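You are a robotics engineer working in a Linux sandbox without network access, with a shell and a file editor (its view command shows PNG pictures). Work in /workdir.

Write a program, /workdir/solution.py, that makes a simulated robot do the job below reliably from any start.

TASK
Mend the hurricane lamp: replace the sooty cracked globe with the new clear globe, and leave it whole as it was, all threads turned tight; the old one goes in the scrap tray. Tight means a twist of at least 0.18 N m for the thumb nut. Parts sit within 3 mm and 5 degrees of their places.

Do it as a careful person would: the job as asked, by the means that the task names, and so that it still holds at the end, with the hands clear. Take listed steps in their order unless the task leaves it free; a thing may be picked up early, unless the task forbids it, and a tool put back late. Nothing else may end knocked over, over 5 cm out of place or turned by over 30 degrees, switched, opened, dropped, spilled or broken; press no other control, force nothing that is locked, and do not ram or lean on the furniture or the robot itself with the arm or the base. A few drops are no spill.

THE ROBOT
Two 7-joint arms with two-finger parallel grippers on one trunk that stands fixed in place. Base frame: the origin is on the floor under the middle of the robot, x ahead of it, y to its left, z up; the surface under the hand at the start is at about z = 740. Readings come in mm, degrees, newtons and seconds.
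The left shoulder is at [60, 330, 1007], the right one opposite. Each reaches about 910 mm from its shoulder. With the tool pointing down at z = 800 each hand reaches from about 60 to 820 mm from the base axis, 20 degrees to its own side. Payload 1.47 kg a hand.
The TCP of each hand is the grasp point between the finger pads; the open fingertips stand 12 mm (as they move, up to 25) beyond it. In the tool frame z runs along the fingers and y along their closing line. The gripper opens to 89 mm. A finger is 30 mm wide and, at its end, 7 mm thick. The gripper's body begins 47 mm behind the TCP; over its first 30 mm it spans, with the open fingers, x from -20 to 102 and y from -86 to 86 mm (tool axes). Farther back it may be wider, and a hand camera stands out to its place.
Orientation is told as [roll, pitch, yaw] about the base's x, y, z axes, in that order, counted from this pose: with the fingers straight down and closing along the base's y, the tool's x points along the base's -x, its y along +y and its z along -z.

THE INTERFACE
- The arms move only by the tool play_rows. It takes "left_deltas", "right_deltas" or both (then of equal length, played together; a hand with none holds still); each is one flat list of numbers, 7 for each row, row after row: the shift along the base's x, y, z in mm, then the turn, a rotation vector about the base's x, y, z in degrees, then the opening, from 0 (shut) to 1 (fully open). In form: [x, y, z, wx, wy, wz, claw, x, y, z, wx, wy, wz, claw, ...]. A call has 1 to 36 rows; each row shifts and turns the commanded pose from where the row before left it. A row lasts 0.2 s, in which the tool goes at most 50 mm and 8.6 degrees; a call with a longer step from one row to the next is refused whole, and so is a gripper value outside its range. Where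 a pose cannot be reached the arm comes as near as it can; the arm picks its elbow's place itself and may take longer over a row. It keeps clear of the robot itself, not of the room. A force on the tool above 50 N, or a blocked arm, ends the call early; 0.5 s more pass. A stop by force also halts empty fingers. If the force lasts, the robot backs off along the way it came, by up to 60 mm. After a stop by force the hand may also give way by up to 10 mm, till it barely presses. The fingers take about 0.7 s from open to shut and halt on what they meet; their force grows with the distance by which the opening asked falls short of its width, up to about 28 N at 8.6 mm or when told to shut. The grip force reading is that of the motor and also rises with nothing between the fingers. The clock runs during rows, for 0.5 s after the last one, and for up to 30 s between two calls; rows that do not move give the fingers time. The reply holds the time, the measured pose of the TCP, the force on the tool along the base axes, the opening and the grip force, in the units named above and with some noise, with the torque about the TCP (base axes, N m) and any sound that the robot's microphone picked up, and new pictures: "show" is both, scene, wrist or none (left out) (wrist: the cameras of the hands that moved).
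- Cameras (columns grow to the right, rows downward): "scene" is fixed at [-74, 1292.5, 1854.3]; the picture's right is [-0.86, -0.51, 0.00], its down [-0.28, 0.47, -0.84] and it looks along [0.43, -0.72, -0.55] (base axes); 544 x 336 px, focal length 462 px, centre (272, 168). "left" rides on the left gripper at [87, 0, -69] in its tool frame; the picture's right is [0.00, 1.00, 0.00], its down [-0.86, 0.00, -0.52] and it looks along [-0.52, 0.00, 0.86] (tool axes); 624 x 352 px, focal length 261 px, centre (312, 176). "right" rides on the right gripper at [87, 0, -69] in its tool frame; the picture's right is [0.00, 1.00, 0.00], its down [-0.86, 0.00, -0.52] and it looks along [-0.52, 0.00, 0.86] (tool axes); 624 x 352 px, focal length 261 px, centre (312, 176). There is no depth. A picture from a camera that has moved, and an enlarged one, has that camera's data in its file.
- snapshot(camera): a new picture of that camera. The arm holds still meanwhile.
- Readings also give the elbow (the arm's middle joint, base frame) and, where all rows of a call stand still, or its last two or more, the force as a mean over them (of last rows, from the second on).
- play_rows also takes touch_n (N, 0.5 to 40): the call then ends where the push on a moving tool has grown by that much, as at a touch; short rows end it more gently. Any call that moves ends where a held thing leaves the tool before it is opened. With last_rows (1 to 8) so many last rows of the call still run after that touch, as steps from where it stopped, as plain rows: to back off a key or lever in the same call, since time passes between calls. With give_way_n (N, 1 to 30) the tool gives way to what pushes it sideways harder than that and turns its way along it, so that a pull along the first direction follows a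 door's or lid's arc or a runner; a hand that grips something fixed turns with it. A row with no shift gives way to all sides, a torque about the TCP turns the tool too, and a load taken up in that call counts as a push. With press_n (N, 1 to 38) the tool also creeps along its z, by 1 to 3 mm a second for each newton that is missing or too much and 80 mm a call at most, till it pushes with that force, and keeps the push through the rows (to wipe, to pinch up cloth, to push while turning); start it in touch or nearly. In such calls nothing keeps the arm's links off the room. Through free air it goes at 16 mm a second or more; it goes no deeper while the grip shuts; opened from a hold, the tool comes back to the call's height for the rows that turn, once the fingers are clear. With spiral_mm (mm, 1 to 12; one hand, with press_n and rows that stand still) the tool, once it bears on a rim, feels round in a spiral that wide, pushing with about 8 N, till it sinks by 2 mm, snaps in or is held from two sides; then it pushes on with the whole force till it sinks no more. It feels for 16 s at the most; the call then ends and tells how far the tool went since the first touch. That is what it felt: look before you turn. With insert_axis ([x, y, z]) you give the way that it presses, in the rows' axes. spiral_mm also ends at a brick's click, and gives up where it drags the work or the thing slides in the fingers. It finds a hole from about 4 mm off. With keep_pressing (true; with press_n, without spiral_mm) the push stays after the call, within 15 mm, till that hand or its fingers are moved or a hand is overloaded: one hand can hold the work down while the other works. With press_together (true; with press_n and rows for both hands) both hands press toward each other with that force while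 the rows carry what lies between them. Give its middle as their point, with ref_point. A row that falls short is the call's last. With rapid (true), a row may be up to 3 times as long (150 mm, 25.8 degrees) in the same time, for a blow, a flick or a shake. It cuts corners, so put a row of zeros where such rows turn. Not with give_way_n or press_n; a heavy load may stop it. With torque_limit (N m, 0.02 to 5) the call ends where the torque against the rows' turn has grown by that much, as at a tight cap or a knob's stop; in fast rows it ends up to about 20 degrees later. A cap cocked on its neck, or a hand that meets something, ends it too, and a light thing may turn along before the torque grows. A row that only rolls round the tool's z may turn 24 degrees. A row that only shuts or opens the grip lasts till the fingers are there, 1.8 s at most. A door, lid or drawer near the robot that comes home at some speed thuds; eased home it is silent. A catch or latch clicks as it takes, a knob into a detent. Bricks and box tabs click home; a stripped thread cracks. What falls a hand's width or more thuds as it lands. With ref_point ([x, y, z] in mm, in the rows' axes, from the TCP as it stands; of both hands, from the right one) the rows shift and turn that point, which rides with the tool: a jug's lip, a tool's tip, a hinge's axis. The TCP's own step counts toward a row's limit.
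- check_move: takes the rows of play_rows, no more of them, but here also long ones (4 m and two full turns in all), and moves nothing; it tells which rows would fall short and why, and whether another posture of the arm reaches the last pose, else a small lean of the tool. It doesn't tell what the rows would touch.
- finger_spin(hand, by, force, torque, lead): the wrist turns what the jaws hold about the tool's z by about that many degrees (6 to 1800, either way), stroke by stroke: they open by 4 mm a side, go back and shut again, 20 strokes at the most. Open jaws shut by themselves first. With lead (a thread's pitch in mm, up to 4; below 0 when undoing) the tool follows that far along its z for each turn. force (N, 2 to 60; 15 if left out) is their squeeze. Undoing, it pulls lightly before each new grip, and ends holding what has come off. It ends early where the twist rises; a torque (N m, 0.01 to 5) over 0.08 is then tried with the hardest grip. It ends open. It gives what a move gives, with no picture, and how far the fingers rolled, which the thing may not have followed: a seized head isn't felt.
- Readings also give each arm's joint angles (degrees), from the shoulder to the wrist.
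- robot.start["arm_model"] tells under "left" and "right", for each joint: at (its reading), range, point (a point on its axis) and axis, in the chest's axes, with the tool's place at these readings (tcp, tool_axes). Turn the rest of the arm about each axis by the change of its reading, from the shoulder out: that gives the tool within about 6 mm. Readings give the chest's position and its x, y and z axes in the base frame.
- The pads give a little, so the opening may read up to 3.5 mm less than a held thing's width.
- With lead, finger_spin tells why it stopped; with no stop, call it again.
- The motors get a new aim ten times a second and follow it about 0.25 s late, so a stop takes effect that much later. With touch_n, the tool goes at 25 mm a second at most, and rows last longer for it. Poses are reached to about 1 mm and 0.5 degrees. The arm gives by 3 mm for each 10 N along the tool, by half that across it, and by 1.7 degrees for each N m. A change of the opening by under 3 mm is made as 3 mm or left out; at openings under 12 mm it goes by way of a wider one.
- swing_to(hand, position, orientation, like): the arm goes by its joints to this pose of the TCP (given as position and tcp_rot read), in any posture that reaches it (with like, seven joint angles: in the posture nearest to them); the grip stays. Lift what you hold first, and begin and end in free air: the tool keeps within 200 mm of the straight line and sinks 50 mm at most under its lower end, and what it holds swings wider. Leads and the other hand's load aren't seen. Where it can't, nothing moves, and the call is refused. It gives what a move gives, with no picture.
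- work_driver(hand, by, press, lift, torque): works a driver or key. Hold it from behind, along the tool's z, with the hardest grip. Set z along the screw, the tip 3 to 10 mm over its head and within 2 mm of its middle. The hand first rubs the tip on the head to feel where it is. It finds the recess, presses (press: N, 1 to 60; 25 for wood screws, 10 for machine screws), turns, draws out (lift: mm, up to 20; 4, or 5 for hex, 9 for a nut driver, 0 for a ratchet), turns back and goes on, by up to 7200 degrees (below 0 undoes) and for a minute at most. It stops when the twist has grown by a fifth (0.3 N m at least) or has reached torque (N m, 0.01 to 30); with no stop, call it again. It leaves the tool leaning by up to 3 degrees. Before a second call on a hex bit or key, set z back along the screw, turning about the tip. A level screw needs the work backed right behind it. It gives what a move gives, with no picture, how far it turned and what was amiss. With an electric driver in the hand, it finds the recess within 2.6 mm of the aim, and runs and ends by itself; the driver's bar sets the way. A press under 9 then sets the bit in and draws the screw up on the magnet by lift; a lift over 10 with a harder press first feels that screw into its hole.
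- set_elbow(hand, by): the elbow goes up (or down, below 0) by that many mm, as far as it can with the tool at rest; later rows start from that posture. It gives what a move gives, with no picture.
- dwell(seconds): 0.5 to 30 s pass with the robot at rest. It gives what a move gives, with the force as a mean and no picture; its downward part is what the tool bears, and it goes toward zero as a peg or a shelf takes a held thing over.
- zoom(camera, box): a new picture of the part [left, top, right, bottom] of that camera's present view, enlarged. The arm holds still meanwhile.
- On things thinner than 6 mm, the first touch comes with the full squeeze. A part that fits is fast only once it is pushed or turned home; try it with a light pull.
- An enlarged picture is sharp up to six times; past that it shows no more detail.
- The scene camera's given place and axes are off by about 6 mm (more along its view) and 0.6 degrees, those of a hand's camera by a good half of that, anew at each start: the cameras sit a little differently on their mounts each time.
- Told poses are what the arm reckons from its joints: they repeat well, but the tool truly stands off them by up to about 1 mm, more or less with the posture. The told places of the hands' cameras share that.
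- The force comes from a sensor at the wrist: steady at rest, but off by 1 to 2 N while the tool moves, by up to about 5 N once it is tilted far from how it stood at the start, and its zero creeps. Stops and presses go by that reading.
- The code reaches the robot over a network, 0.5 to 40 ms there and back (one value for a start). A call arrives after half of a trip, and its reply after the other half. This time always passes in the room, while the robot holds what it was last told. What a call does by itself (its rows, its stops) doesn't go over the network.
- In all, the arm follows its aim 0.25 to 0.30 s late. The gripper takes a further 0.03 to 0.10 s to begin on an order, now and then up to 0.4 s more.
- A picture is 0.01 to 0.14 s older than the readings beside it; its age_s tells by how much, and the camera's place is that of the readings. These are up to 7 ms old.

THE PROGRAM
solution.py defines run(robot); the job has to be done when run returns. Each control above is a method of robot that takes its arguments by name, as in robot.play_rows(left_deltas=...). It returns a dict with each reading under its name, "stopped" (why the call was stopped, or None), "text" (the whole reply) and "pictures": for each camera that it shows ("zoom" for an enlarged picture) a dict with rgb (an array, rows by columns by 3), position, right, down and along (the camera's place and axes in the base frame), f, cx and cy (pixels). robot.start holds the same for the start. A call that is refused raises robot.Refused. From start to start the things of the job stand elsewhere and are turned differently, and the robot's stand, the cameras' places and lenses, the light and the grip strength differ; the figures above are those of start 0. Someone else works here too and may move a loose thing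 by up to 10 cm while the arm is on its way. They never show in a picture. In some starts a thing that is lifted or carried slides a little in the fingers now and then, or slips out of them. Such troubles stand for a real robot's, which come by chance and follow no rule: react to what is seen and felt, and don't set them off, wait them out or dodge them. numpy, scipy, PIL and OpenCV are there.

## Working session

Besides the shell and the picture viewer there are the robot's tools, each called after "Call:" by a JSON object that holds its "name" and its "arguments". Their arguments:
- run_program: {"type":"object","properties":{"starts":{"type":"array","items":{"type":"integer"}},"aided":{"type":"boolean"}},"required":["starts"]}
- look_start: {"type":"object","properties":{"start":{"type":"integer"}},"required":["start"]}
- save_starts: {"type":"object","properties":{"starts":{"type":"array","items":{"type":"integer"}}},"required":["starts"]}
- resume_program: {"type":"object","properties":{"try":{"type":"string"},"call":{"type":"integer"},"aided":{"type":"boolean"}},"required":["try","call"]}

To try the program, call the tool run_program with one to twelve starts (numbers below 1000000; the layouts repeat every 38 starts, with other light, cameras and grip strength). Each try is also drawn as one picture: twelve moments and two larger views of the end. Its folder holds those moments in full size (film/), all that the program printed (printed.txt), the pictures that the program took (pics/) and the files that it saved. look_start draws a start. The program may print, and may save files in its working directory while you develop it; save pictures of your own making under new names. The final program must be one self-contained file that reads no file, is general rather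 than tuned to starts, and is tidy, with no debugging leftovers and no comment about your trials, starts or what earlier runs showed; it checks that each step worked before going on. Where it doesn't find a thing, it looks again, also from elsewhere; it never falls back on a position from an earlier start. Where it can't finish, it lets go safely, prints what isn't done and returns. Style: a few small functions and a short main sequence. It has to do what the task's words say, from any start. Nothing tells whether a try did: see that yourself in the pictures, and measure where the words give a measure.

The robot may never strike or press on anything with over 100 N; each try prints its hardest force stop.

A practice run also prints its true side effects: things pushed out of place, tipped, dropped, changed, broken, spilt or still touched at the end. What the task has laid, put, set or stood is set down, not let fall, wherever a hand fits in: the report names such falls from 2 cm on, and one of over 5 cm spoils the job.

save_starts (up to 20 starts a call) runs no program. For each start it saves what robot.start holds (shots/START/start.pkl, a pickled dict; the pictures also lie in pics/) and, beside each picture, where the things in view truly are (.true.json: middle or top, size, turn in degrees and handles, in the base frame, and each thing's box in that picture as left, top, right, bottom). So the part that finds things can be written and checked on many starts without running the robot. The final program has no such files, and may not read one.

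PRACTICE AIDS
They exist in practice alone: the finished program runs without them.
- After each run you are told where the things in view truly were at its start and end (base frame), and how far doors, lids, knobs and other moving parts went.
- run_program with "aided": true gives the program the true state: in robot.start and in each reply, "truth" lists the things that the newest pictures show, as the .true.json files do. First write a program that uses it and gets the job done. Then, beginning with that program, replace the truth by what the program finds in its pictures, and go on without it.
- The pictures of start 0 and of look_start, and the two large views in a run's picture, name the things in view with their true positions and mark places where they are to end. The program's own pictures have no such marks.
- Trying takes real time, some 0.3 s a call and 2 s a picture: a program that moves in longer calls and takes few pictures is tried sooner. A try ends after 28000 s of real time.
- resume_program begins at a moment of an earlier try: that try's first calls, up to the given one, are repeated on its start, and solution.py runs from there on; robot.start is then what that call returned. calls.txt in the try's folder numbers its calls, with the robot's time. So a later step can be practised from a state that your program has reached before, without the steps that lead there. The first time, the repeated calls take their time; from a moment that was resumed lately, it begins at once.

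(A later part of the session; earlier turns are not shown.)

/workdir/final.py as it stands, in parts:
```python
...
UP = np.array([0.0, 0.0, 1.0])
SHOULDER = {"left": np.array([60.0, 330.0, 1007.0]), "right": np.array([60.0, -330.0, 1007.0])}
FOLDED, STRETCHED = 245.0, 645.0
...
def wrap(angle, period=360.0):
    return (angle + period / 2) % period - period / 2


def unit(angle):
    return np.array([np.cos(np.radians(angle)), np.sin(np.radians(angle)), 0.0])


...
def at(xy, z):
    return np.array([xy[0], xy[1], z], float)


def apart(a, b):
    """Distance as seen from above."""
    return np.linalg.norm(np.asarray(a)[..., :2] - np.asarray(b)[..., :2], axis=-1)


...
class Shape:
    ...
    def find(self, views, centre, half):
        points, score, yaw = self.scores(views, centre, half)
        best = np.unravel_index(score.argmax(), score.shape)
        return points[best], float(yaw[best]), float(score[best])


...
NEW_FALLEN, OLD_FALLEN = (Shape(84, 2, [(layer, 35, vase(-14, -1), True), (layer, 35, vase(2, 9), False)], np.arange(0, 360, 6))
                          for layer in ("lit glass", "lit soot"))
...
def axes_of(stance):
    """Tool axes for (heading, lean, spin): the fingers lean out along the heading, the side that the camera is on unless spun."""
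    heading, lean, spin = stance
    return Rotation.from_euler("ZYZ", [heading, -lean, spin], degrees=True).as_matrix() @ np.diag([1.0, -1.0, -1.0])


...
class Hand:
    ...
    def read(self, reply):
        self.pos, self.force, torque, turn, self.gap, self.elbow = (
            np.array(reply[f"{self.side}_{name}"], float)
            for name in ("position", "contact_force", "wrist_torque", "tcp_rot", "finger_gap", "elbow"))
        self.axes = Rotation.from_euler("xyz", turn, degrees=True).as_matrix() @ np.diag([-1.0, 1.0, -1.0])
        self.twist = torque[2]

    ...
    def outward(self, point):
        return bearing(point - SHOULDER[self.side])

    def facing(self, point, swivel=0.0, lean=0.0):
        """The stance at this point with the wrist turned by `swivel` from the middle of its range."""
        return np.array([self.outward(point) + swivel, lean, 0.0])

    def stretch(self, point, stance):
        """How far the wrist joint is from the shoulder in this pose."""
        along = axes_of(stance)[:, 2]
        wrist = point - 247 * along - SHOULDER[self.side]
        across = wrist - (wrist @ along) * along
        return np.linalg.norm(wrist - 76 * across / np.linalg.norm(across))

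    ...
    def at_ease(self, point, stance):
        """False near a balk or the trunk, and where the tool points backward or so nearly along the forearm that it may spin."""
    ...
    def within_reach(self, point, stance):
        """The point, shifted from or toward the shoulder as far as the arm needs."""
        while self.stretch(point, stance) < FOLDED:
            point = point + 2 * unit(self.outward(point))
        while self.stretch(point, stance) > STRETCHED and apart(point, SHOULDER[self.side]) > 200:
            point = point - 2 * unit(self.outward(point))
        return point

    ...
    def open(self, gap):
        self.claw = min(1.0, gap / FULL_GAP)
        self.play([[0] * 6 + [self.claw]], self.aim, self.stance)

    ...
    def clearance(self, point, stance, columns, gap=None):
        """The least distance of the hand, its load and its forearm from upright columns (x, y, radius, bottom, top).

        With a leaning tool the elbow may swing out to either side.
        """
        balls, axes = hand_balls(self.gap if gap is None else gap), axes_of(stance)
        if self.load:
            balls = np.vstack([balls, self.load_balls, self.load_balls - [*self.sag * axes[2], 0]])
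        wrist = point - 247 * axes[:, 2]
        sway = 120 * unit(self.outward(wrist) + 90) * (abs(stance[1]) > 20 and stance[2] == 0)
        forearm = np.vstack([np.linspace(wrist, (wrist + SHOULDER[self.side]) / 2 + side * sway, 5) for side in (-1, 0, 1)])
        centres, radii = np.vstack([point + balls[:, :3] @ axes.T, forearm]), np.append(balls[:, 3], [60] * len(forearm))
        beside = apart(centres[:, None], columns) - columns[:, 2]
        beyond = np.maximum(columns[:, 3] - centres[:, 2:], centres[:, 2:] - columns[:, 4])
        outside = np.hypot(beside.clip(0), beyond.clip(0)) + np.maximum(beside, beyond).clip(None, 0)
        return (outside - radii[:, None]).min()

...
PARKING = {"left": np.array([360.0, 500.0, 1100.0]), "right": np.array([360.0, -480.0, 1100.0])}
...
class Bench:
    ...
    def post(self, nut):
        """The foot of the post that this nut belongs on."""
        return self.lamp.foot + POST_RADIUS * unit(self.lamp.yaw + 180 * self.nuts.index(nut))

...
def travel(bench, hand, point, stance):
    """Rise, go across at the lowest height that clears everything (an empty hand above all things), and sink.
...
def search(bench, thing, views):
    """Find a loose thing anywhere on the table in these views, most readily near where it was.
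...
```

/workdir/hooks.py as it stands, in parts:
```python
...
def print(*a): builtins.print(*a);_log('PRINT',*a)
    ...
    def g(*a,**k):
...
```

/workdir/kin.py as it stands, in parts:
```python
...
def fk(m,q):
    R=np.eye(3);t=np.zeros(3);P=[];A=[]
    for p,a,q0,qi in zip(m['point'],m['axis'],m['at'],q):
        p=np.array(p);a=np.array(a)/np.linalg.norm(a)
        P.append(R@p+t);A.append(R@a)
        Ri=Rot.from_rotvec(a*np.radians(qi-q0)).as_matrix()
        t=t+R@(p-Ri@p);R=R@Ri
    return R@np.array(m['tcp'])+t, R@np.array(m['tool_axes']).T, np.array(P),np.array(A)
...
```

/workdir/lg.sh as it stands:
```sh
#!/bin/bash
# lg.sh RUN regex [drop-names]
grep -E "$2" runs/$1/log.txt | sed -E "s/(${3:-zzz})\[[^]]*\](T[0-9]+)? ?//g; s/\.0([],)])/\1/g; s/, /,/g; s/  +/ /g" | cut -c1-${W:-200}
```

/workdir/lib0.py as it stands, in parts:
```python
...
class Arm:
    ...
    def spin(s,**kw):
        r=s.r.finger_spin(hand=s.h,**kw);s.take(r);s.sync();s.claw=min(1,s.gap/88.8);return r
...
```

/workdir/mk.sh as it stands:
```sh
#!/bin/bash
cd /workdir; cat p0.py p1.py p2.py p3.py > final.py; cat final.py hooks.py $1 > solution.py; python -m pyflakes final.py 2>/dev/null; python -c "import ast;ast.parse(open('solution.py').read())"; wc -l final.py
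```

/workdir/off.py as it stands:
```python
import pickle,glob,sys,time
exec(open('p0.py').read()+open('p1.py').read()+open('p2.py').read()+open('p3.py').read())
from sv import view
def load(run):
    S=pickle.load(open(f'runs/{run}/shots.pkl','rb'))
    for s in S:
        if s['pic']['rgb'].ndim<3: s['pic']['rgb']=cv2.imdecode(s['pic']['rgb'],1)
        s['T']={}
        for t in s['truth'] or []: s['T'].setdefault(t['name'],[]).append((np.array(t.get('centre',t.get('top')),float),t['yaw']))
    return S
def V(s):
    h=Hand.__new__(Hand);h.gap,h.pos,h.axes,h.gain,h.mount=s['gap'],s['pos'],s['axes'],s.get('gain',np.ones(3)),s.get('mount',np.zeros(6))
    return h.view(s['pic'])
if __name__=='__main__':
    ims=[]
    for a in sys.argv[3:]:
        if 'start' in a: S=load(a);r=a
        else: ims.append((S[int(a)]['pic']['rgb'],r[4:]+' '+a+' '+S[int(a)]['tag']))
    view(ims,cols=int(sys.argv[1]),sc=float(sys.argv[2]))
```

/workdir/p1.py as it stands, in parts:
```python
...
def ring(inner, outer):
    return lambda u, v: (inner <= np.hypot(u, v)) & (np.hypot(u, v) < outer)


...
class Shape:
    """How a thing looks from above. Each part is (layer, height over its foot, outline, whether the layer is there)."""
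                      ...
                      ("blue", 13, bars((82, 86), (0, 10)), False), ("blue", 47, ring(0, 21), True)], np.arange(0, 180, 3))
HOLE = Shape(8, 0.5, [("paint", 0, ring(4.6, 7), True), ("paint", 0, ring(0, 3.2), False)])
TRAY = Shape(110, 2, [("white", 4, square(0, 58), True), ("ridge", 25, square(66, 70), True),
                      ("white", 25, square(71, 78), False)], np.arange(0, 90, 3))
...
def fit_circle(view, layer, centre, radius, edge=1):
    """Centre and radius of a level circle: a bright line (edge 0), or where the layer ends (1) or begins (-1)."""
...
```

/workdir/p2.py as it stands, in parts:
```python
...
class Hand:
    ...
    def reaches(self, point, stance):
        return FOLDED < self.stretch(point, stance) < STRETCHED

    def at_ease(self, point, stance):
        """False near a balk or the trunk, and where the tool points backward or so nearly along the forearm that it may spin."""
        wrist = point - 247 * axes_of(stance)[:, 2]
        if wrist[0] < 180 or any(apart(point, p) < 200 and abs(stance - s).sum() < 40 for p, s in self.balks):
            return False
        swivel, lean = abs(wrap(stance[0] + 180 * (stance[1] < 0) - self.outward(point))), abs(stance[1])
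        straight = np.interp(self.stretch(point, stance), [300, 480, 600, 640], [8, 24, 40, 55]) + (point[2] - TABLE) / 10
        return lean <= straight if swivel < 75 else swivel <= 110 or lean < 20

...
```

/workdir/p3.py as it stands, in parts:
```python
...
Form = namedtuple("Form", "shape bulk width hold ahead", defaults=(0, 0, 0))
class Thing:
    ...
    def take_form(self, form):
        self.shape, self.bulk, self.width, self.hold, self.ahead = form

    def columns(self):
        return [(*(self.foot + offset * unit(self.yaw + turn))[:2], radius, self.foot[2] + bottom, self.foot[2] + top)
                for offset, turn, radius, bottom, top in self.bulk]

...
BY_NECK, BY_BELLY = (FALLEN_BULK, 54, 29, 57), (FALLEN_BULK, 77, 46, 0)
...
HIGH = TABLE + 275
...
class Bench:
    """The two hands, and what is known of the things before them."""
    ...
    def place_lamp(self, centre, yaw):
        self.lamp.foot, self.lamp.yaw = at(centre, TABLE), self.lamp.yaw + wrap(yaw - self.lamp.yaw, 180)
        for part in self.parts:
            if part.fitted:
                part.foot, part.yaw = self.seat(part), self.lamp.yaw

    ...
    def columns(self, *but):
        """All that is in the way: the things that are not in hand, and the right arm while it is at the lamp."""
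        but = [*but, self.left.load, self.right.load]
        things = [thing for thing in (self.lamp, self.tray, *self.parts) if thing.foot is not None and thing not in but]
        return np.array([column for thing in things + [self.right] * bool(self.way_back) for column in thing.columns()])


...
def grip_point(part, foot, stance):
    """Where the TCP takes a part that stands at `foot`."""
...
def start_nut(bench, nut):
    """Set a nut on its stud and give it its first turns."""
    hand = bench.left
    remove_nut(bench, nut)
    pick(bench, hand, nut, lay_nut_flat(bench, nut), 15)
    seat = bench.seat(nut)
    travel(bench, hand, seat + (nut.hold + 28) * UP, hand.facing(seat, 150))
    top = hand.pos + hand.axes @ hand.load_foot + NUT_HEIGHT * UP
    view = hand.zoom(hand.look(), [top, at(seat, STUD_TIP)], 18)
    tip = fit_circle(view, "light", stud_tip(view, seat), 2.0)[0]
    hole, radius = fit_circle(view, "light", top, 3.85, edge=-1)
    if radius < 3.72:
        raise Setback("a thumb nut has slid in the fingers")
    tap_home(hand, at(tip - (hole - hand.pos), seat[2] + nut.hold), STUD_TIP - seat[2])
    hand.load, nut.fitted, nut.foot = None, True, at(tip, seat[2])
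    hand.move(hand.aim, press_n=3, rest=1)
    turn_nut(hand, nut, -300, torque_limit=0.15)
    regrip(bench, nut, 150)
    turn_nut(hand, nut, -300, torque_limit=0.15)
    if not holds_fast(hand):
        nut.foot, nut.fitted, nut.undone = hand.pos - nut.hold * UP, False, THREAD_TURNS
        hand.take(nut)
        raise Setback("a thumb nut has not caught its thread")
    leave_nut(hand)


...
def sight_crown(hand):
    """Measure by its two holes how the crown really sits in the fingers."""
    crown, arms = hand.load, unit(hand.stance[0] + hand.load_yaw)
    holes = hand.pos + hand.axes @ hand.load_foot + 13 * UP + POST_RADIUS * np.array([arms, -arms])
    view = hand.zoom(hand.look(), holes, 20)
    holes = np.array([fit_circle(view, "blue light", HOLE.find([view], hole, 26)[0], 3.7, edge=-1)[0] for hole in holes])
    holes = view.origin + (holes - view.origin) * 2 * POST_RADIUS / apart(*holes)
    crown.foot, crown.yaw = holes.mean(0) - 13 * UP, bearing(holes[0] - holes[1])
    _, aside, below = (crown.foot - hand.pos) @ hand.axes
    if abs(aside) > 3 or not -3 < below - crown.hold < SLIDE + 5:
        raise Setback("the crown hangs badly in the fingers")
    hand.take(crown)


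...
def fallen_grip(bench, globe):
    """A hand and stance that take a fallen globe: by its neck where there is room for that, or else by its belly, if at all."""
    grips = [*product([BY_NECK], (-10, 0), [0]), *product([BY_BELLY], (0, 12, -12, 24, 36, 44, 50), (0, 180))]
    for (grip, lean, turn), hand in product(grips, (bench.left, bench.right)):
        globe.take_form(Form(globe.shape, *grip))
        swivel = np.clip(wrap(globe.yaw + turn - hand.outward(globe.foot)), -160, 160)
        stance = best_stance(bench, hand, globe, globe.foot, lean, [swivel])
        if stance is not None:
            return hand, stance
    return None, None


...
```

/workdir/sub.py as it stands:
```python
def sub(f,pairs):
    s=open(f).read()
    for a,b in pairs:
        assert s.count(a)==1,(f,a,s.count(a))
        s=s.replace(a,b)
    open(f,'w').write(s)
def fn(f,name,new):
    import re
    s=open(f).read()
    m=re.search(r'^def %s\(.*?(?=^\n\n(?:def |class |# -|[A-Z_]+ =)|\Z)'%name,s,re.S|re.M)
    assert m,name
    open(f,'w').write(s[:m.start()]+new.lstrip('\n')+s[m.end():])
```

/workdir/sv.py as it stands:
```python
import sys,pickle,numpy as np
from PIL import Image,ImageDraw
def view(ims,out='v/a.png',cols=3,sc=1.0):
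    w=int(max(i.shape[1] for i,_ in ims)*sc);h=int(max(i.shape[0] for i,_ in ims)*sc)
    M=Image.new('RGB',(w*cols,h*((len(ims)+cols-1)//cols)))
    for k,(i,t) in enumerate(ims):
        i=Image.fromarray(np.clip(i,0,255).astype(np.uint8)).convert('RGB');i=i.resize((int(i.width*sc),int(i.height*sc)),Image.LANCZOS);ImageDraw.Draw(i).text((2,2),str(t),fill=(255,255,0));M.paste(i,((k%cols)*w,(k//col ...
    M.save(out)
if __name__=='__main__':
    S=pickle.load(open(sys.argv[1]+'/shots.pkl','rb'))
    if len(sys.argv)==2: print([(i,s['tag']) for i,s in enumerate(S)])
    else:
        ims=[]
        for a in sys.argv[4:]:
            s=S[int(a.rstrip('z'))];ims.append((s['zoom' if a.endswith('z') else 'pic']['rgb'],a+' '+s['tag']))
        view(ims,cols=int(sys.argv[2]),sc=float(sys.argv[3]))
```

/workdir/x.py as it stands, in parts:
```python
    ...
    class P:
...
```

```bash
cd /workdir && cat > t.py <<'E'
exec(open('off.py').read().split("if __name__")[0])
class R: start=pickle.load(open('shots/24/start.pkl','rb'))
S=load('058_start100');s=S[4]
f,y,sc=OLD_FALLEN.find([V(s)],np.array([872,110,740.]),60);print(f,y,sc)
b=Bench(R);b.place_lamp((629,236),-94)
for p,q in zip(b.parts,[(560,410),f,(474,-10),(481,290),(481,171)]): p.fitted=False;p.foot=at(q,740)
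b.crown.yaw=-79;b.tray.foot=at((795,-49),740);b.tray.yaw=67;g=b.old;g.yaw=y;g.take_form(Form(g.shape,*BY_BELLY))
for h in(b.left,b.right):
  for lean in(24,36,44,50):
    sw=wrap(y+180-h.outward(f));st=h.facing(f,sw,lean);p=grip_point(g,f,st);c=b.columns(g)
    print(h.side,lean,round(sw),round(h.stretch(p,st)),h.at_ease(p,st),[round(h.clearance(q,st,c,95)) for q in(p,p-55*axes_of(st)[:,2],h.within_reach(at(p,HIGH),st))])
E
python t.py
```

```text
[878. 106. 740.] 150.0 0.7791187763214111
left 24 -15 686 True [36, 75, 184]
left 36 -15 649 True [17, 51, 187]
left 44 -15 631 True [-7, 30, 171]
left 50 -15 621 True [-22, 18, 161]
right 24 -58 805 True [48, 79, 159]
right 36 -58 786 True [18, 51, 162]
right 44 -58 777 True [-7, 29, 149]
right 50 -58 771 True [-23, 10, 140]
```

```bash
cd /workdir && python - <<'E'
from sub import *
sub('p3.py',[('(0, 12, -12, 24, 36, 44, 50), (0, 180))]','(0, 12, -12, 24, 36, 48), (0, 180))]')])
E
./mk.sh; for i in 0 1 2 3; do cp p$i.py p${i}_v5.py; done
```

```text
1442 final.py
```

Call:
{"name": "run_program", "arguments": {"starts": [137,138,139,140,142,143,144,145,146,147,148,149], "aided": true}}

```text
start 137: the program ran to its end; ended at 909 s after 574 calls; force stops 0; side effects: none; picture: runs/059_start137/film.png
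truly, at the start (base frame, mm): lamp tank middle [658.0, 150.0, 831.0], turned -62.0 degrees; clear globe middle [494.0, -11.0, 795.0], turned 168.0 degrees; lamp crown middle [658.0, 150.0, 934.0], turned -62.0 degrees; thumb nut middle [627.0, 211.0, 918.0], turned -62.0 degrees; thumb nut middle [690.0, 90.0, 918.0], turned -62.0 degrees; sooty cracked globe middle [658.0, 150.0, 851.0], turned -62.0 degrees; scrap tray top [711.0, -110.0, 744.0], turned -89.0 degrees
truly, at the end (base frame, mm): lamp tank middle [657.0, 150.0, 831.0], turned -60.0 degrees; clear globe middle [658.0, 151.0, 851.0], turned -172.0 degrees; lamp crown middle [657.0, 150.0, 934.0], turned -60.0 degrees; thumb nut middle [623.0, 208.0, 918.0], turned 80.0 degrees; thumb nut middle [691.0, 91.0, 918.0], turned 72.0 degrees; sooty cracked globe middle [714.0, -110.0, 799.0], turned -66.0 degrees; scrap tray top [711.0, -110.0, 744.0], turned -89.0 degrees; perch ring middle [615.0, 520.0, 746.0], turned -90.0 degrees
The lamp is mended.

start 138: the program ran to its end; ended at 975 s after 616 calls; force stops 0; side effects: none; picture: runs/059_start138/film.png
truly, at the start (base frame, mm): lamp tank middle [629.0, 234.0, 831.0], turned -95.0 degrees; clear globe middle [474.0, -10.0, 795.0], turned 179.0 degrees; lamp crown middle [629.0, 234.0, 934.0], turned -95.0 degrees; thumb nut middle [636.0, 301.0, 918.0], turned -95.0 degrees; thumb nut middle [623.0, 166.0, 918.0], turned -95.0 degrees; sooty cracked globe middle [629.0, 234.0, 851.0], turned -95.0 degrees; scrap tray top [795.0, -49.0, 744.0], turned 67.0 degrees
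truly, at the end (base frame, mm): lamp tank middle [638.0, 229.0, 831.0], turned -102.0 degrees; clear globe middle [638.0, 228.0, 851.0], turned 158.0 degrees; lamp crown middle [638.0, 229.0, 934.0], turned -102.0 degrees; thumb nut middle [652.0, 295.0, 918.0], turned 34.0 degrees; thumb nut middle [624.0, 162.0, 918.0], turned 12.0 degrees; sooty cracked globe middle [796.0, -49.0, 799.0], turned -49.0 degrees
fit crown: the crown hangs badly in the fingers
The lamp is mended.

start 139: the program ran to its end; ended at 1067 s after 657 calls; force stops 0; side effects: none; picture: runs/059_start139/film.png
truly, at the start (base frame, mm): lamp tank middle [480.0, 140.0, 831.0], turned -90.0 degrees; clear globe middle [541.0, -38.0, 795.0], turned 52.0 degrees; lamp crown middle [480.0, 140.0, 934.0], turned -90.0 degrees; thumb nut middle [480.0, 208.0, 918.0], turned -90.0 degrees; thumb nut middle [481.0, 72.0, 918.0], turned -90.0 degrees; sooty cracked globe middle [480.0, 140.0, 851.0], turned -90.0 degrees; scrap tray top [690.0, 44.0, 744.0], turned 7.0 degrees
truly, at the end (base frame, mm): lamp tank middle [490.0, 136.0, 831.0], turned -96.0 degrees; clear globe middle [490.0, 136.0, 851.0], turned 28.0 degrees; lamp crown middle [489.0, 136.0, 934.0], turned -96.0 degrees; thumb nut middle [497.0, 204.0, 918.0], turned 52.0 degrees; thumb nut middle [482.0, 68.0, 918.0], turned 55.0 degrees; sooty cracked globe middle [689.0, 44.0, 799.0], turned -64.0 degrees; scrap tray top [690.0, 44.0, 744.0], turned 7.0 degrees; perch ring middle [615.0, 570.0, 746.0], turned -90.0 degrees
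start nut: an outline is not clear in the picture
tighten nut: the right hand fell short
tighten nut: the right hand fell short
The lamp is mended.

start 140: the program ran to its end; ended at 905 s after 570 calls; force stops 0; side effects: none; picture: runs/059_start140/film.png
truly, at the start (base frame, mm): lamp tank middle [588.0, 301.0, 831.0], turned -114.0 degrees; clear globe middle [547.0, -67.0, 795.0], turned 11.0 degrees; lamp crown middle [588.0, 301.0, 934.0], turned -114.0 degrees; thumb nut middle [615.0, 363.0, 918.0], turned -114.0 degrees; thumb nut middle [561.0, 238.0, 918.0], turned -114.0 degrees; sooty cracked globe middle [588.0, 301.0, 851.0], turned -114.0 degrees; scrap tray top [749.0, -53.0, 744.0], turned -93.0 degrees
truly, at the end (base frame, mm): lamp tank middle [593.0, 297.0, 831.0], turned -117.0 degrees; clear globe middle [593.0, 297.0, 851.0], turned 71.0 degrees; lamp crown middle [593.0, 297.0, 934.0], turned -117.0 degrees; thumb nut middle [624.0, 357.0, 918.0], turned 15.0 degrees; thumb nut middle [562.0, 236.0, 918.0], turned 34.0 degrees; sooty cracked globe middle [751.0, -55.0, 799.0], turned 172.0 degrees; scrap tray top [749.0, -53.0, 744.0], turned -93.0 degrees
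The lamp is mended.

start 142: the program ran to its end; ended at 914 s after 583 calls; force stops 0; side effects: none; picture: runs/059_start142/film.png
truly, at the start (base frame, mm): lamp tank middle [672.0, 84.0, 831.0], turned -106.0 degrees; clear globe middle [551.0, -98.0, 795.0], turned 152.0 degrees; lamp crown middle [672.0, 84.0, 934.0], turned -106.0 degrees; thumb nut middle [691.0, 149.0, 918.0], turned -106.0 degrees; thumb nut middle [653.0, 19.0, 918.0], turned -106.0 degrees; sooty cracked globe middle [672.0, 84.0, 851.0], turned -106.0 degrees; scrap tray top [754.0, -172.0, 744.0], turned -91.0 degrees
truly, at the end (base frame, mm): lamp tank middle [671.0, 88.0, 831.0], turned -105.0 degrees; clear globe middle [671.0, 88.0, 851.0], turned 129.0 degrees; lamp crown middle [671.0, 88.0, 934.0], turned -105.0 degrees; thumb nut middle [689.0, 153.0, 918.0], turned 31.0 degrees; thumb nut middle [653.0, 22.0, 918.0], turned 16.0 degrees; sooty cracked globe middle [750.0, -170.0, 799.0], turned -134.0 degrees
The lamp is mended.

start 143: the program ran to its end; ended at 922 s after 583 calls; force stops 0; side effects: none; picture: runs/059_start143/film.png
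truly, at the start (base frame, mm): lamp tank middle [590.0, 159.0, 831.0], turned -114.0 degrees; clear globe middle [350.0, -17.0, 795.0], turned -41.0 degrees; lamp crown middle [590.0, 159.0, 934.0], turned -114.0 degrees; thumb nut middle [618.0, 221.0, 918.0], turned -114.0 degrees; thumb nut middle [562.0, 97.0, 918.0], turned -114.0 degrees; sooty cracked globe middle [590.0, 159.0, 851.0], turned -114.0 degrees; scrap tray top [656.0, -37.0, 744.0], turned -83.0 degrees
truly, at the end (base frame, mm): lamp tank middle [592.0, 159.0, 831.0], turned -120.0 degrees; clear globe middle [592.0, 158.0, 851.0], turned 23.0 degrees; lamp crown middle [592.0, 159.0, 934.0], turned -120.0 degrees; thumb nut middle [626.0, 218.0, 918.0], turned 30.0 degrees; thumb nut middle [558.0, 100.0, 918.0], turned 19.0 degrees; sooty cracked globe middle [656.0, -37.0, 799.0], turned -177.0 degrees; perch ring middle [565.0, 570.0, 746.0], turned -90.0 degrees
The lamp is mended.

start 144: the program ran to its end; ended at 1014 s after 632 calls; force stops 0; side effects: none; picture: runs/059_start144/film.png
truly, at the start (base frame, mm): lamp tank middle [654.0, 287.0, 831.0], turned -96.0 degrees; clear globe middle [510.0, 26.0, 795.0], turned -105.0 degrees; lamp crown middle [654.0, 287.0, 934.0], turned -96.0 degrees; thumb nut middle [660.0, 354.0, 918.0], turned -96.0 degrees; thumb nut middle [647.0, 219.0, 918.0], turned -96.0 degrees; sooty cracked globe middle [654.0, 287.0, 851.0], turned -96.0 degrees; scrap tray top [731.0, 23.0, 744.0], turned -83.0 degrees
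truly, at the end (base frame, mm): lamp tank middle [660.0, 284.0, 831.0], turned -97.0 degrees; clear globe middle [659.0, 284.0, 851.0], turned -124.0 degrees; lamp crown middle [660.0, 284.0, 934.0], turned -97.0 degrees; thumb nut middle [668.0, 352.0, 918.0], turned 40.0 degrees; thumb nut middle [651.0, 217.0, 918.0], turned 37.0 degrees; sooty cracked globe middle [732.0, 21.0, 799.0], turned -62.0 degrees; scrap tray top [731.0, 23.0, 744.0], turned -83.0 degrees
fit crown: the crown hangs badly in the fingers
The lamp is mended.

start 145: the program ran to its end; ended at 1084 s after 667 calls; force stops 0; side effects: none; picture: runs/059_start145/film.png
truly, at the start (base frame, mm): lamp tank middle [597.0, 44.0, 831.0], turned -96.0 degrees; clear globe middle [378.0, -46.0, 795.0], turned 136.0 degrees; lamp crown middle [597.0, 44.0, 934.0], turned -96.0 degrees; thumb nut middle [604.0, 112.0, 918.0], turned -96.0 degrees; thumb nut middle [590.0, -24.0, 918.0], turned -96.0 degrees; sooty cracked globe middle [597.0, 44.0, 851.0], turned -96.0 degrees; scrap tray top [623.0, -166.0, 744.0], turned -70.0 degrees; scrap tray middle [623.0, -166.0, 752.0], turned -70.0 degrees
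truly, at the end (base frame, mm): lamp tank middle [597.0, 55.0, 831.0], turned -102.0 degrees; clear globe middle [598.0, 54.0, 851.0], turned 130.0 degrees; lamp crown middle [597.0, 55.0, 934.0], turned -102.0 degrees; thumb nut middle [611.0, 121.0, 918.0], turned 32.0 degrees; thumb nut middle [584.0, -12.0, 918.0], turned 55.0 degrees; sooty cracked globe middle [625.0, -167.0, 799.0], turned -121.0 degrees; scrap tray top [623.0, -166.0, 744.0], turned -70.0 degrees; perch ring middle [565.0, 420.0, 746.0], turned -90.0 degrees
tighten nut: there is no free way
tighten nut: there is no free way
tighten nut: there is no free way
The lamp is mended.

start 146: the program ran to its end; ended at 901 s after 567 calls; force stops 0; side effects: none; picture: runs/059_start146/film.png
truly, at the start (base frame, mm): lamp tank middle [559.0, 273.0, 831.0], turned -85.0 degrees; clear globe middle [606.0, 121.0, 795.0], turned -77.0 degrees; lamp crown middle [559.0, 273.0, 934.0], turned -85.0 degrees; thumb nut middle [553.0, 341.0, 918.0], turned -85.0 degrees; thumb nut middle [565.0, 205.0, 918.0], turned -85.0 degrees; sooty cracked globe middle [559.0, 273.0, 851.0], turned -85.0 degrees; scrap tray top [794.0, 56.0, 744.0], turned -103.0 degrees
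truly, at the end (base frame, mm): lamp tank middle [560.0, 266.0, 831.0], turned -82.0 degrees; clear globe middle [560.0, 266.0, 851.0], turned -93.0 degrees; lamp crown middle [560.0, 266.0, 934.0], turned -82.0 degrees; thumb nut middle [550.0, 334.0, 918.0], turned 37.0 degrees; thumb nut middle [570.0, 199.0, 918.0], turned 43.0 degrees; sooty cracked globe middle [794.0, 54.0, 799.0], turned -55.0 degrees
The lamp is mended.

start 147: the program ran to its end; ended at 877 s after 557 calls; force stops 0; side effects: none; picture: runs/059_start147/film.png
truly, at the start (base frame, mm): lamp tank middle [647.0, 290.0, 831.0], turned -52.0 degrees; clear globe middle [421.0, 67.0, 795.0], turned 79.0 degrees; lamp crown middle [647.0, 290.0, 934.0], turned -52.0 degrees; thumb nut middle [605.0, 343.0, 918.0], turned -52.0 degrees; thumb nut middle [689.0, 236.0, 918.0], turned -52.0 degrees; sooty cracked globe middle [647.0, 290.0, 851.0], turned -52.0 degrees; scrap tray top [654.0, 25.0, 744.0], turned -1.0 degrees
truly, at the end (base frame, mm): lamp tank middle [650.0, 298.0, 831.0], turned -43.0 degrees; clear globe middle [650.0, 299.0, 851.0], turned 111.0 degrees; lamp crown middle [650.0, 299.0, 934.0], turned -43.0 degrees; thumb nut middle [600.0, 345.0, 918.0], turned 89.0 degrees; thumb nut middle [699.0, 252.0, 918.0], turned 64.0 degrees; sooty cracked globe middle [654.0, 24.0, 799.0], turned -63.0 degrees; scrap tray top [654.0, 25.0, 744.0], turned -1.0 degrees; perch ring middle [565.0, 620.0, 746.0], turned -90.0 degrees
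The lamp is mended.

start 148: the program ran to its end; ended at 861 s after 552 calls; force stops 0; side effects: none; picture: runs/059_start148/film.png
truly, at the start (base frame, mm): lamp tank middle [417.0, 201.0, 831.0], turned -44.0 degrees; clear globe middle [383.0, 39.0, 795.0], turned -93.0 degrees; lamp crown middle [417.0, 201.0, 934.0], turned -44.0 degrees; thumb nut middle [368.0, 248.0, 918.0], turned -44.0 degrees; thumb nut middle [466.0, 154.0, 918.0], turned -44.0 degrees; sooty cracked globe middle [417.0, 201.0, 851.0], turned -44.0 degrees; scrap tray top [604.0, -49.0, 744.0], turned -74.0 degrees
truly, at the end (base frame, mm): lamp tank middle [421.0, 204.0, 831.0], turned -42.0 degrees; clear globe middle [422.0, 204.0, 851.0], turned -70.0 degrees; lamp crown middle [421.0, 205.0, 934.0], turned -42.0 degrees; thumb nut middle [371.0, 250.0, 918.0], turned 85.0 degrees; thumb nut middle [472.0, 159.0, 918.0], turned 116.0 degrees; sooty cracked globe middle [603.0, -37.0, 799.0], turned -54.0 degrees; perch ring middle [565.0, 570.0, 746.0], turned -90.0 degrees
The lamp is mended.

start 149: the program ran to its end; ended at 883 s after 552 calls; force stops 0; side effects: none; picture: runs/059_start149/film.png
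truly, at the start (base frame, mm): lamp tank middle [543.0, 188.0, 831.0], turned -53.0 degrees; clear globe middle [416.0, -38.0, 795.0], turned -11.0 degrees; lamp crown middle [543.0, 188.0, 934.0], turned -53.0 degrees; thumb nut middle [501.0, 242.0, 918.0], turned -53.0 degrees; thumb nut middle [584.0, 134.0, 918.0], turned -53.0 degrees; sooty cracked globe middle [543.0, 188.0, 851.0], turned -53.0 degrees; scrap tray top [658.0, -76.0, 744.0], turned -50.0 degrees; scrap tray middle [658.0, -76.0, 752.0], turned -50.0 degrees
truly, at the end (base frame, mm): lamp tank middle [541.0, 186.0, 831.0], turned -52.0 degrees; clear globe middle [542.0, 186.0, 851.0], turned 17.0 degrees; lamp crown middle [541.0, 186.0, 934.0], turned -52.0 degrees; thumb nut middle [499.0, 239.0, 918.0], turned 81.0 degrees; thumb nut middle [583.0, 132.0, 918.0], turned 72.0 degrees; sooty cracked globe middle [661.0, -77.0, 799.0], turned -71.0 degrees; scrap tray top [658.0, -76.0, 744.0], turned -50.0 degrees; perch ring middle [565.0, 520.0, 746.0], turned -90.0 degrees
The lamp is mended.
```

```bash
cd /workdir && W=200 ./lg.sh 059_start139 'PIC|PRINT|!|grasp R|creep R|stud_tip' 'clear|sooty|tray|crown' | grep -B3 'PRINT [st]' | cut -c1-215; echo; W=175 ./lg.sh 059_start145 'place_lamp|PRINT|grasp R|pinpoint|grasp L thumb' 'xx' | grep -B3 -A6 'no free way' | grep -E 'grasp R|pinpoint|PRINT'; for r in 059_start138 059_start144; do W=150 ./lg.sh $r 'PIC|PRINT|HOLE|blue light' 'clear|sooty|tray|nut|tank' | grep -B6 'hangs'; done
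```

```text
 517.3 PIC 45 call 324 zoom 
 517.3 stud_tip [485.6,70.5,917] -> [485.74,70.22,922]
 517.3 ! fit_circle light [486.18,70.55,959.1] 3.85 an outline is not clear in the picture
 517.3 PRINT start nut: an outline is not clear in the picture
--
 699.6 PIC 58 call 422 snapshot tank[480,136,831,-89] nut[478,204,923,-145] nut[481,68,923,-144] 
 699.6 PIC 59 call 423 zoom 
 715.5 ! play call 430 right the right hand fell short to [406.92,213.04,908.81] [-8.16,65,180] pos [406.9,213.4,956.9] F [0.1,1.1,-0.2] gap 31.9 J [70,32,7,93,-75,73,-59]
 715.5 PRINT tighten nut: the right hand fell short
--
 746.6 PIC 64 call 448 snapshot tank[480,136,831,-89] nut[478,204,923,-145] nut[481,68,923,-144] 
 746.6 PIC 65 call 449 zoom 
 759.0 ! play call 455 right the right hand fell short to [406.98,214.12,908.81] [-8.11,65,180] pos [406.5,214.7,957.5] F [0.3,0.3,-0.3] gap 31.9 J [70,32,7,92,-75,74,-59]
 759.0 PRINT tighten nut: the right hand fell short

 793.8 grasp R lamp -> None pos [591.9,118.4,879.1] F [0.2,-0.2,0.3] tw -0.06 gap 14.0 J [52,40,2,93,-88,55,-55]
 793.8 > pinpoint L thumb nut [-33.39,0,0]
 794.8 PRINT tighten nut: there is no free way
 848.3 grasp R lamp -> None pos [592.5,119.4,879.1] F [0.5,-0.4,0.5] tw -0.04 gap 14.0 J [52,40,2,93,-88,55,-54]
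 848.3 > pinpoint L thumb nut [-33.27,0,0]
 849.5 PRINT tighten nut: there is no free way
 904.7 grasp R lamp -> None pos [593.2,121.7,879.7] F [1.8,-0.5,0.7] tw 0.08 gap 14.0 J [52,40,2,92,-88,55,-55]
 904.7 > pinpoint L thumb nut [-33.22,0,0]
 905.9 PRINT tighten nut: there is no free way
 956.9 grasp R lamp -> None pos [580.5,-20.3,877.5] F [1.7,-1.6,0.1] tw -0.12 gap 13.5 J [49,22,-26,130,144,54,26]
 956.9 > pinpoint L thumb nut [-33.03,0,0]
 478.0 PIC 36 call 292 snapshot crown[629,231,1002,-95]T4 
 478.0 PIC 37 call 293 zoom 
 478.0 find HOLE [629.99,300.25,980.3] 26 -> ([637.99,294.25,980.3],0,0.989)
 478.0 fit_circle blue light [637.99,294.25,980.3] 3.7 -> ([637.94,294.46,980.3],3.6)
 478.0 find HOLE [626.8,164.29,980.3] 26 -> ([619.3,159.79,980.3],0,0.983)
 478.0 fit_circle blue light [619.3,159.79,980.3] 3.7 -> ([619.17,159.75,980.3],4.02)
 478.0 PRINT fit crown: the crown hangs badly in the fingers
 513.2 PIC 38 call 312 snapshot crown[649,289,987,-91]T7 
 513.2 PIC 39 call 313 zoom 
 513.2 find HOLE [651.17,356.41,979.8] 26 -> ([655.17,354.41,979.8],0,0.961)
 513.2 fit_circle blue light [655.17,354.41,979.8] 3.7 -> ([654.95,354.55,979.8],3.61)
 513.2 find HOLE [649.28,220.42,979.8] 26 -> ([664.28,235.92,979.8],0,0.85)
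 513.2 fit_circle blue light [664.28,235.92,979.8] 3.7 -> ([664.08,235.73,979.8],2.98)
 513.2 PRINT fit crown: the crown hangs badly in the fingers
```

```bash
cd /workdir && python - <<'E'
from sub import *
sub('p2.py',[('''        With a leaning tool the elbow may swing out to either side.
''','''        The elbow is up with an upright tool; with a leaning one it may swing out to either side.
'''),
('''        sway = 120 * unit(self.outward(wrist) + 90) * (abs(stance[1]) > 20 and stance[2] == 0)
        forearm = np.vstack([np.linspace(wrist, (wrist + SHOULDER[self.side]) / 2 + side * sway, 5) for side in (-1, 0, 1)])
''','''        sway = 120 * unit(self.outward(wrist) + 90) * (stance[2] == 0)
        bends = (-sway, 0, sway) if abs(stance[1]) > 20 else (110 * UP,)
        forearm = np.vstack([np.linspace(wrist, (wrist + SHOULDER[self.side]) / 2 + bend, 5) for bend in bends])
''')])
E
cp final.py final_prev.py; ./mk.sh; cat > t.py <<'E'
import os,re,pickle,sys
from kin import fk
exec(open(sys.argv[1]).read())
class R: start=pickle.load(open('shots/0/start.pkl','rb'))
b=Bench(R);m=R.start['arm_model']['right'];out=[];b.way_back=[1];H=[]
l_=b.left;l_.gap=44
def mv(p,s=None,**k): H.append(p[2])
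l_.move=mv;l_.creep=mv
for r in sorted(os.listdir('runs')):
    if r[:3] not in('040','049','059'): continue
    L=open(f'runs/{r}/log.txt').read().split('\n');lamp=None
    for i,l in enumerate(L):
        g=re.search(r'place_lamp (\[.*?\]) (\S+)',l)
        if g: lamp=(np.array(eval(g[1])),float(g[2]))
        if 'grasp R lamp' in l:
            J=eval(l.split(' J ')[1]);p,Rm,P,A=fk(m,J);h=b.right;h.pos=p+1007*UP;h.axes=Rm;h.elbow=P[3]+1007*UP
            b.place_lamp(*lamp);hd=float(re.search(r'\[(.*?),',L[i+1])[1]);n=min((b.post(x) for x in b.nuts),key=lambda q:abs(l_.outward(q)-hd))
            l_.aim=PARKING['left'];l_.stance=l_.facing(l_.aim);H.clear()
            try: travel(b,l_,at(n,979),l_.facing(n));o=int(H[0])
            except Setback: o=9999
            out.append(o)
print(np.sort(out)[::-1][:40],len(out))
E
(OMP_NUM_THREADS=1 python t.py final_prev.py > a.txt &); OMP_NUM_THREADS=1 python t.py final.py; sleep 20; cat a.txt; grep -h -B8 -A2 'PRINT' runs/038_*/log.txt | grep -E '! play|grasp R|PRINT [^T]' | cut -c1-200 | head -8
```

```text
1443 final.py
[1145 1145 1145 1145 1145 1105 1095 1075 1055 1055 1055 1055 1045 1015
 1015 1015 1015 1015 1015 1015 1015 1015 1015 1015 1015 1015 1015 1015
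 1015 1015 1015 1015 1015 1015 1015 1015 1015 1015 1015 1015] 112
[9999 9999 9999 9999 9999 1225 1225 1225 1225 1205 1185 1165 1155 1135
 1135 1115 1105 1105 1105 1105 1095 1095 1095 1085 1085 1075 1035 1015
 1015 1015 1015 1015 1015 1015 1015 1015 1015 1015 1015 1015] 112
 775.0    grasp R lamp -> None pos [688.5, 127.7, 879.1] F [1.0, 2.0, 0.0] tw 0.03 gap 14.1 J [51, 64, -1, 52, -71, 66, -72]
 780.4    ! play call 480 left the left hand fell short to [640.97, 1.07, 1015.0] [-29.52, 0.0, 0.0] pos [472.4, 300.1, 1014.6] F [0.4, 0.7, 0.1] gap 44.1 J [-15, -13, 17, 122, 4, 70, 6]
 780.4  PRINT tighten nut: the left hand fell short
 832.4    grasp R lamp -> None pos [687.7, 126.4, 879.5] F [0.6, 2.5, -0.1] tw -0.03 gap 14.1 J [51, 64, -2, 53, -71, 66, -71]
 837.6    ! play call 514 left the left hand fell short to [640.89, -0.11, 1015.0] [-29.61, 0.0, 0.0] pos [471.9, 299.6, 1015.1] F [0.1, 0.7, 0.4] gap 44.1 J [-14, -13, 17, 122, 4, 70, 7]
 837.6  PRINT tighten nut: the left hand fell short
 889.3    grasp R lamp -> None pos [686.9, 126.0, 879.6] F [0.3, 2.2, 0.2] tw 0.04 gap 14.1 J [51, 64, -2, 53, -72, 66, -71]
 893.7    ! play call 548 left the left hand fell short to [640.57, -0.8, 1015.0] [-29.67, 0.0, 0.0] pos [473.5, 297.6, 1014.8] F [-0.3, 0.5, 0.5] gap 44.1 J [-14, -12, 17, 122, 4, 71, 7]
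```

```bash
cd /workdir && python - <<'E'
from sub import *
sub('p2.py',[('''        return FOLDED < self.stretch(point, stance) < STRETCHED
''','''        """Whether the arm is neither folded nor stretched too far, with its wrist clear of the trunk and the other shoulder."""
        wrist = point - 247 * axes_of(stance)[:, 2]
        clear = wrist[0] > 180 and apart(wrist, SHOULDER[self.side] * [1, -1, 1]) > 200
        return clear and FOLDED < self.stretch(point, stance) < STRETCHED
'''),
('''        """False near a balk or the trunk, and where the tool points backward or so nearly along the forearm that it may spin."""
        wrist = point - 247 * axes_of(stance)[:, 2]
        if wrist[0] < 180 or any(''','''        """False near a balk, and where the tool points back at the robot or so nearly along the forearm that it may spin."""
        if any(''')])
E
./mk.sh; grep 'PIC 44' runs/059_start139/log.txt | cut -c1-200; grep -h 'fit_circle light.*3.85' runs/0[45]9*/log.txt | sed -E 's/.*\],([0-9.]+)\)$/\1/' | cut -c1-20 | sort | uniq -c | tr '\n' ' '; python off.py 2 0.7 059_start139 45 53
```

```text
1445 final.py
 517.3   PIC 44 call 323 snapshot tank[478,139,831,-84] clear[479,139,851,40] crown[478,139,934,-84] nut[419,290,747,-37] nut[487,68,953,96] sooty[689,44,799,-64] tray[690,44,752,7]
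      1  517.3   ! fit_circl       1 3.76       1 3.83       4 3.84       6 3.86       6 3.87       3 3.88       7 3.89       1 3.9       4 3.91       3 3.92       3 3.93       2 3.94       1 3.95       3 3.96       1 3.99 
```

View /workdir/v/a.png

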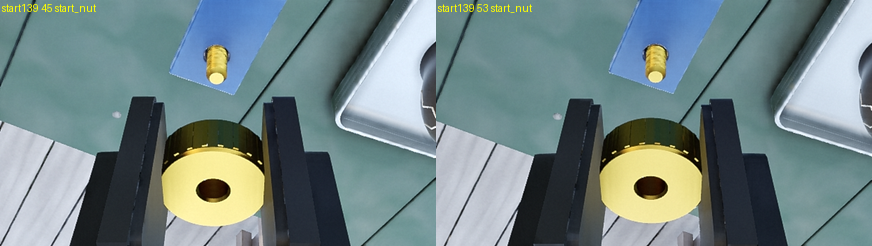

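```bash
cd /workdir && python - <<'E'
from sub import *
sub('p1.py',[('''HOLE = Shape(8, 0.5, [("paint", 0, ring(4.6, 7), True), ("paint", 0, ring(0, 3.2), False)])
''','''CROWN_HOLE, NUT_HOLE = (Shape(8, 0.5, [(layer, 0, ring(4.6, 7), True), (layer, 0, ring(0, 3.2), False)]) for layer in ("paint", "gold"))
''')])
sub('p3.py',[('HOLE.find([view], hole, 26)','CROWN_HOLE.find([view], hole, 26)'),
('fit_circle(view, "light", top, 3.85, edge=-1)','fit_circle(view, "light", NUT_HOLE.find([view], top, 5)[0], 3.85, edge=-1)')])
E
./mk.sh; cat > t.py <<'E'
exec(open('off.py').read().split("if __name__")[0])
import os,re
o=[]
for r in sorted(os.listdir('runs')):
    if r[:3] not in('049','059'): continue
    S=load(r);k=0
    for l in open(f'runs/{r}/log.txt'):
        g=re.search(r'PIC (\d+)',l)
        if g: k=int(g[1])
        g=re.search(r'fit_circle light (\[.*?\]) 3.85(?: -> \((\[.*?\]))?',l)
        if g:
            top=np.array(eval(g[1]));v=V(S[k]);c,_,sc=NUT_HOLE.find([v],top,5);h,rad=fit_circle(v,'light',c,3.85,edge=-1)
            o.append((round(sc,2),round(apart(c,h),2),round(apart(h,np.array(eval(g[2]))),2) if g[2] else None,round(rad,2)))
print(sorted(o,key=lambda e:e[0])[:4],max(e[1] for e in o),max(e[2] or 0 for e in o),[e for e in o if e[2] is None],len(o))
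E
python t.py
```

```text
1445 final.py
[(0.95, np.float64(0.5), np.float64(0.01), np.float64(3.76)), (0.98, np.float64(0.4), np.float64(0.02), np.float64(3.93)), (0.98, np.float64(0.44), np.float64(0.01), np.float64(3.97)), (0.98, np.float64(0.74), np.float64(0.02), np.float64(3.87))] 0.8 0.04 [(0.98, np.float64(0.45), None, np.float64(3.93))] 47
```

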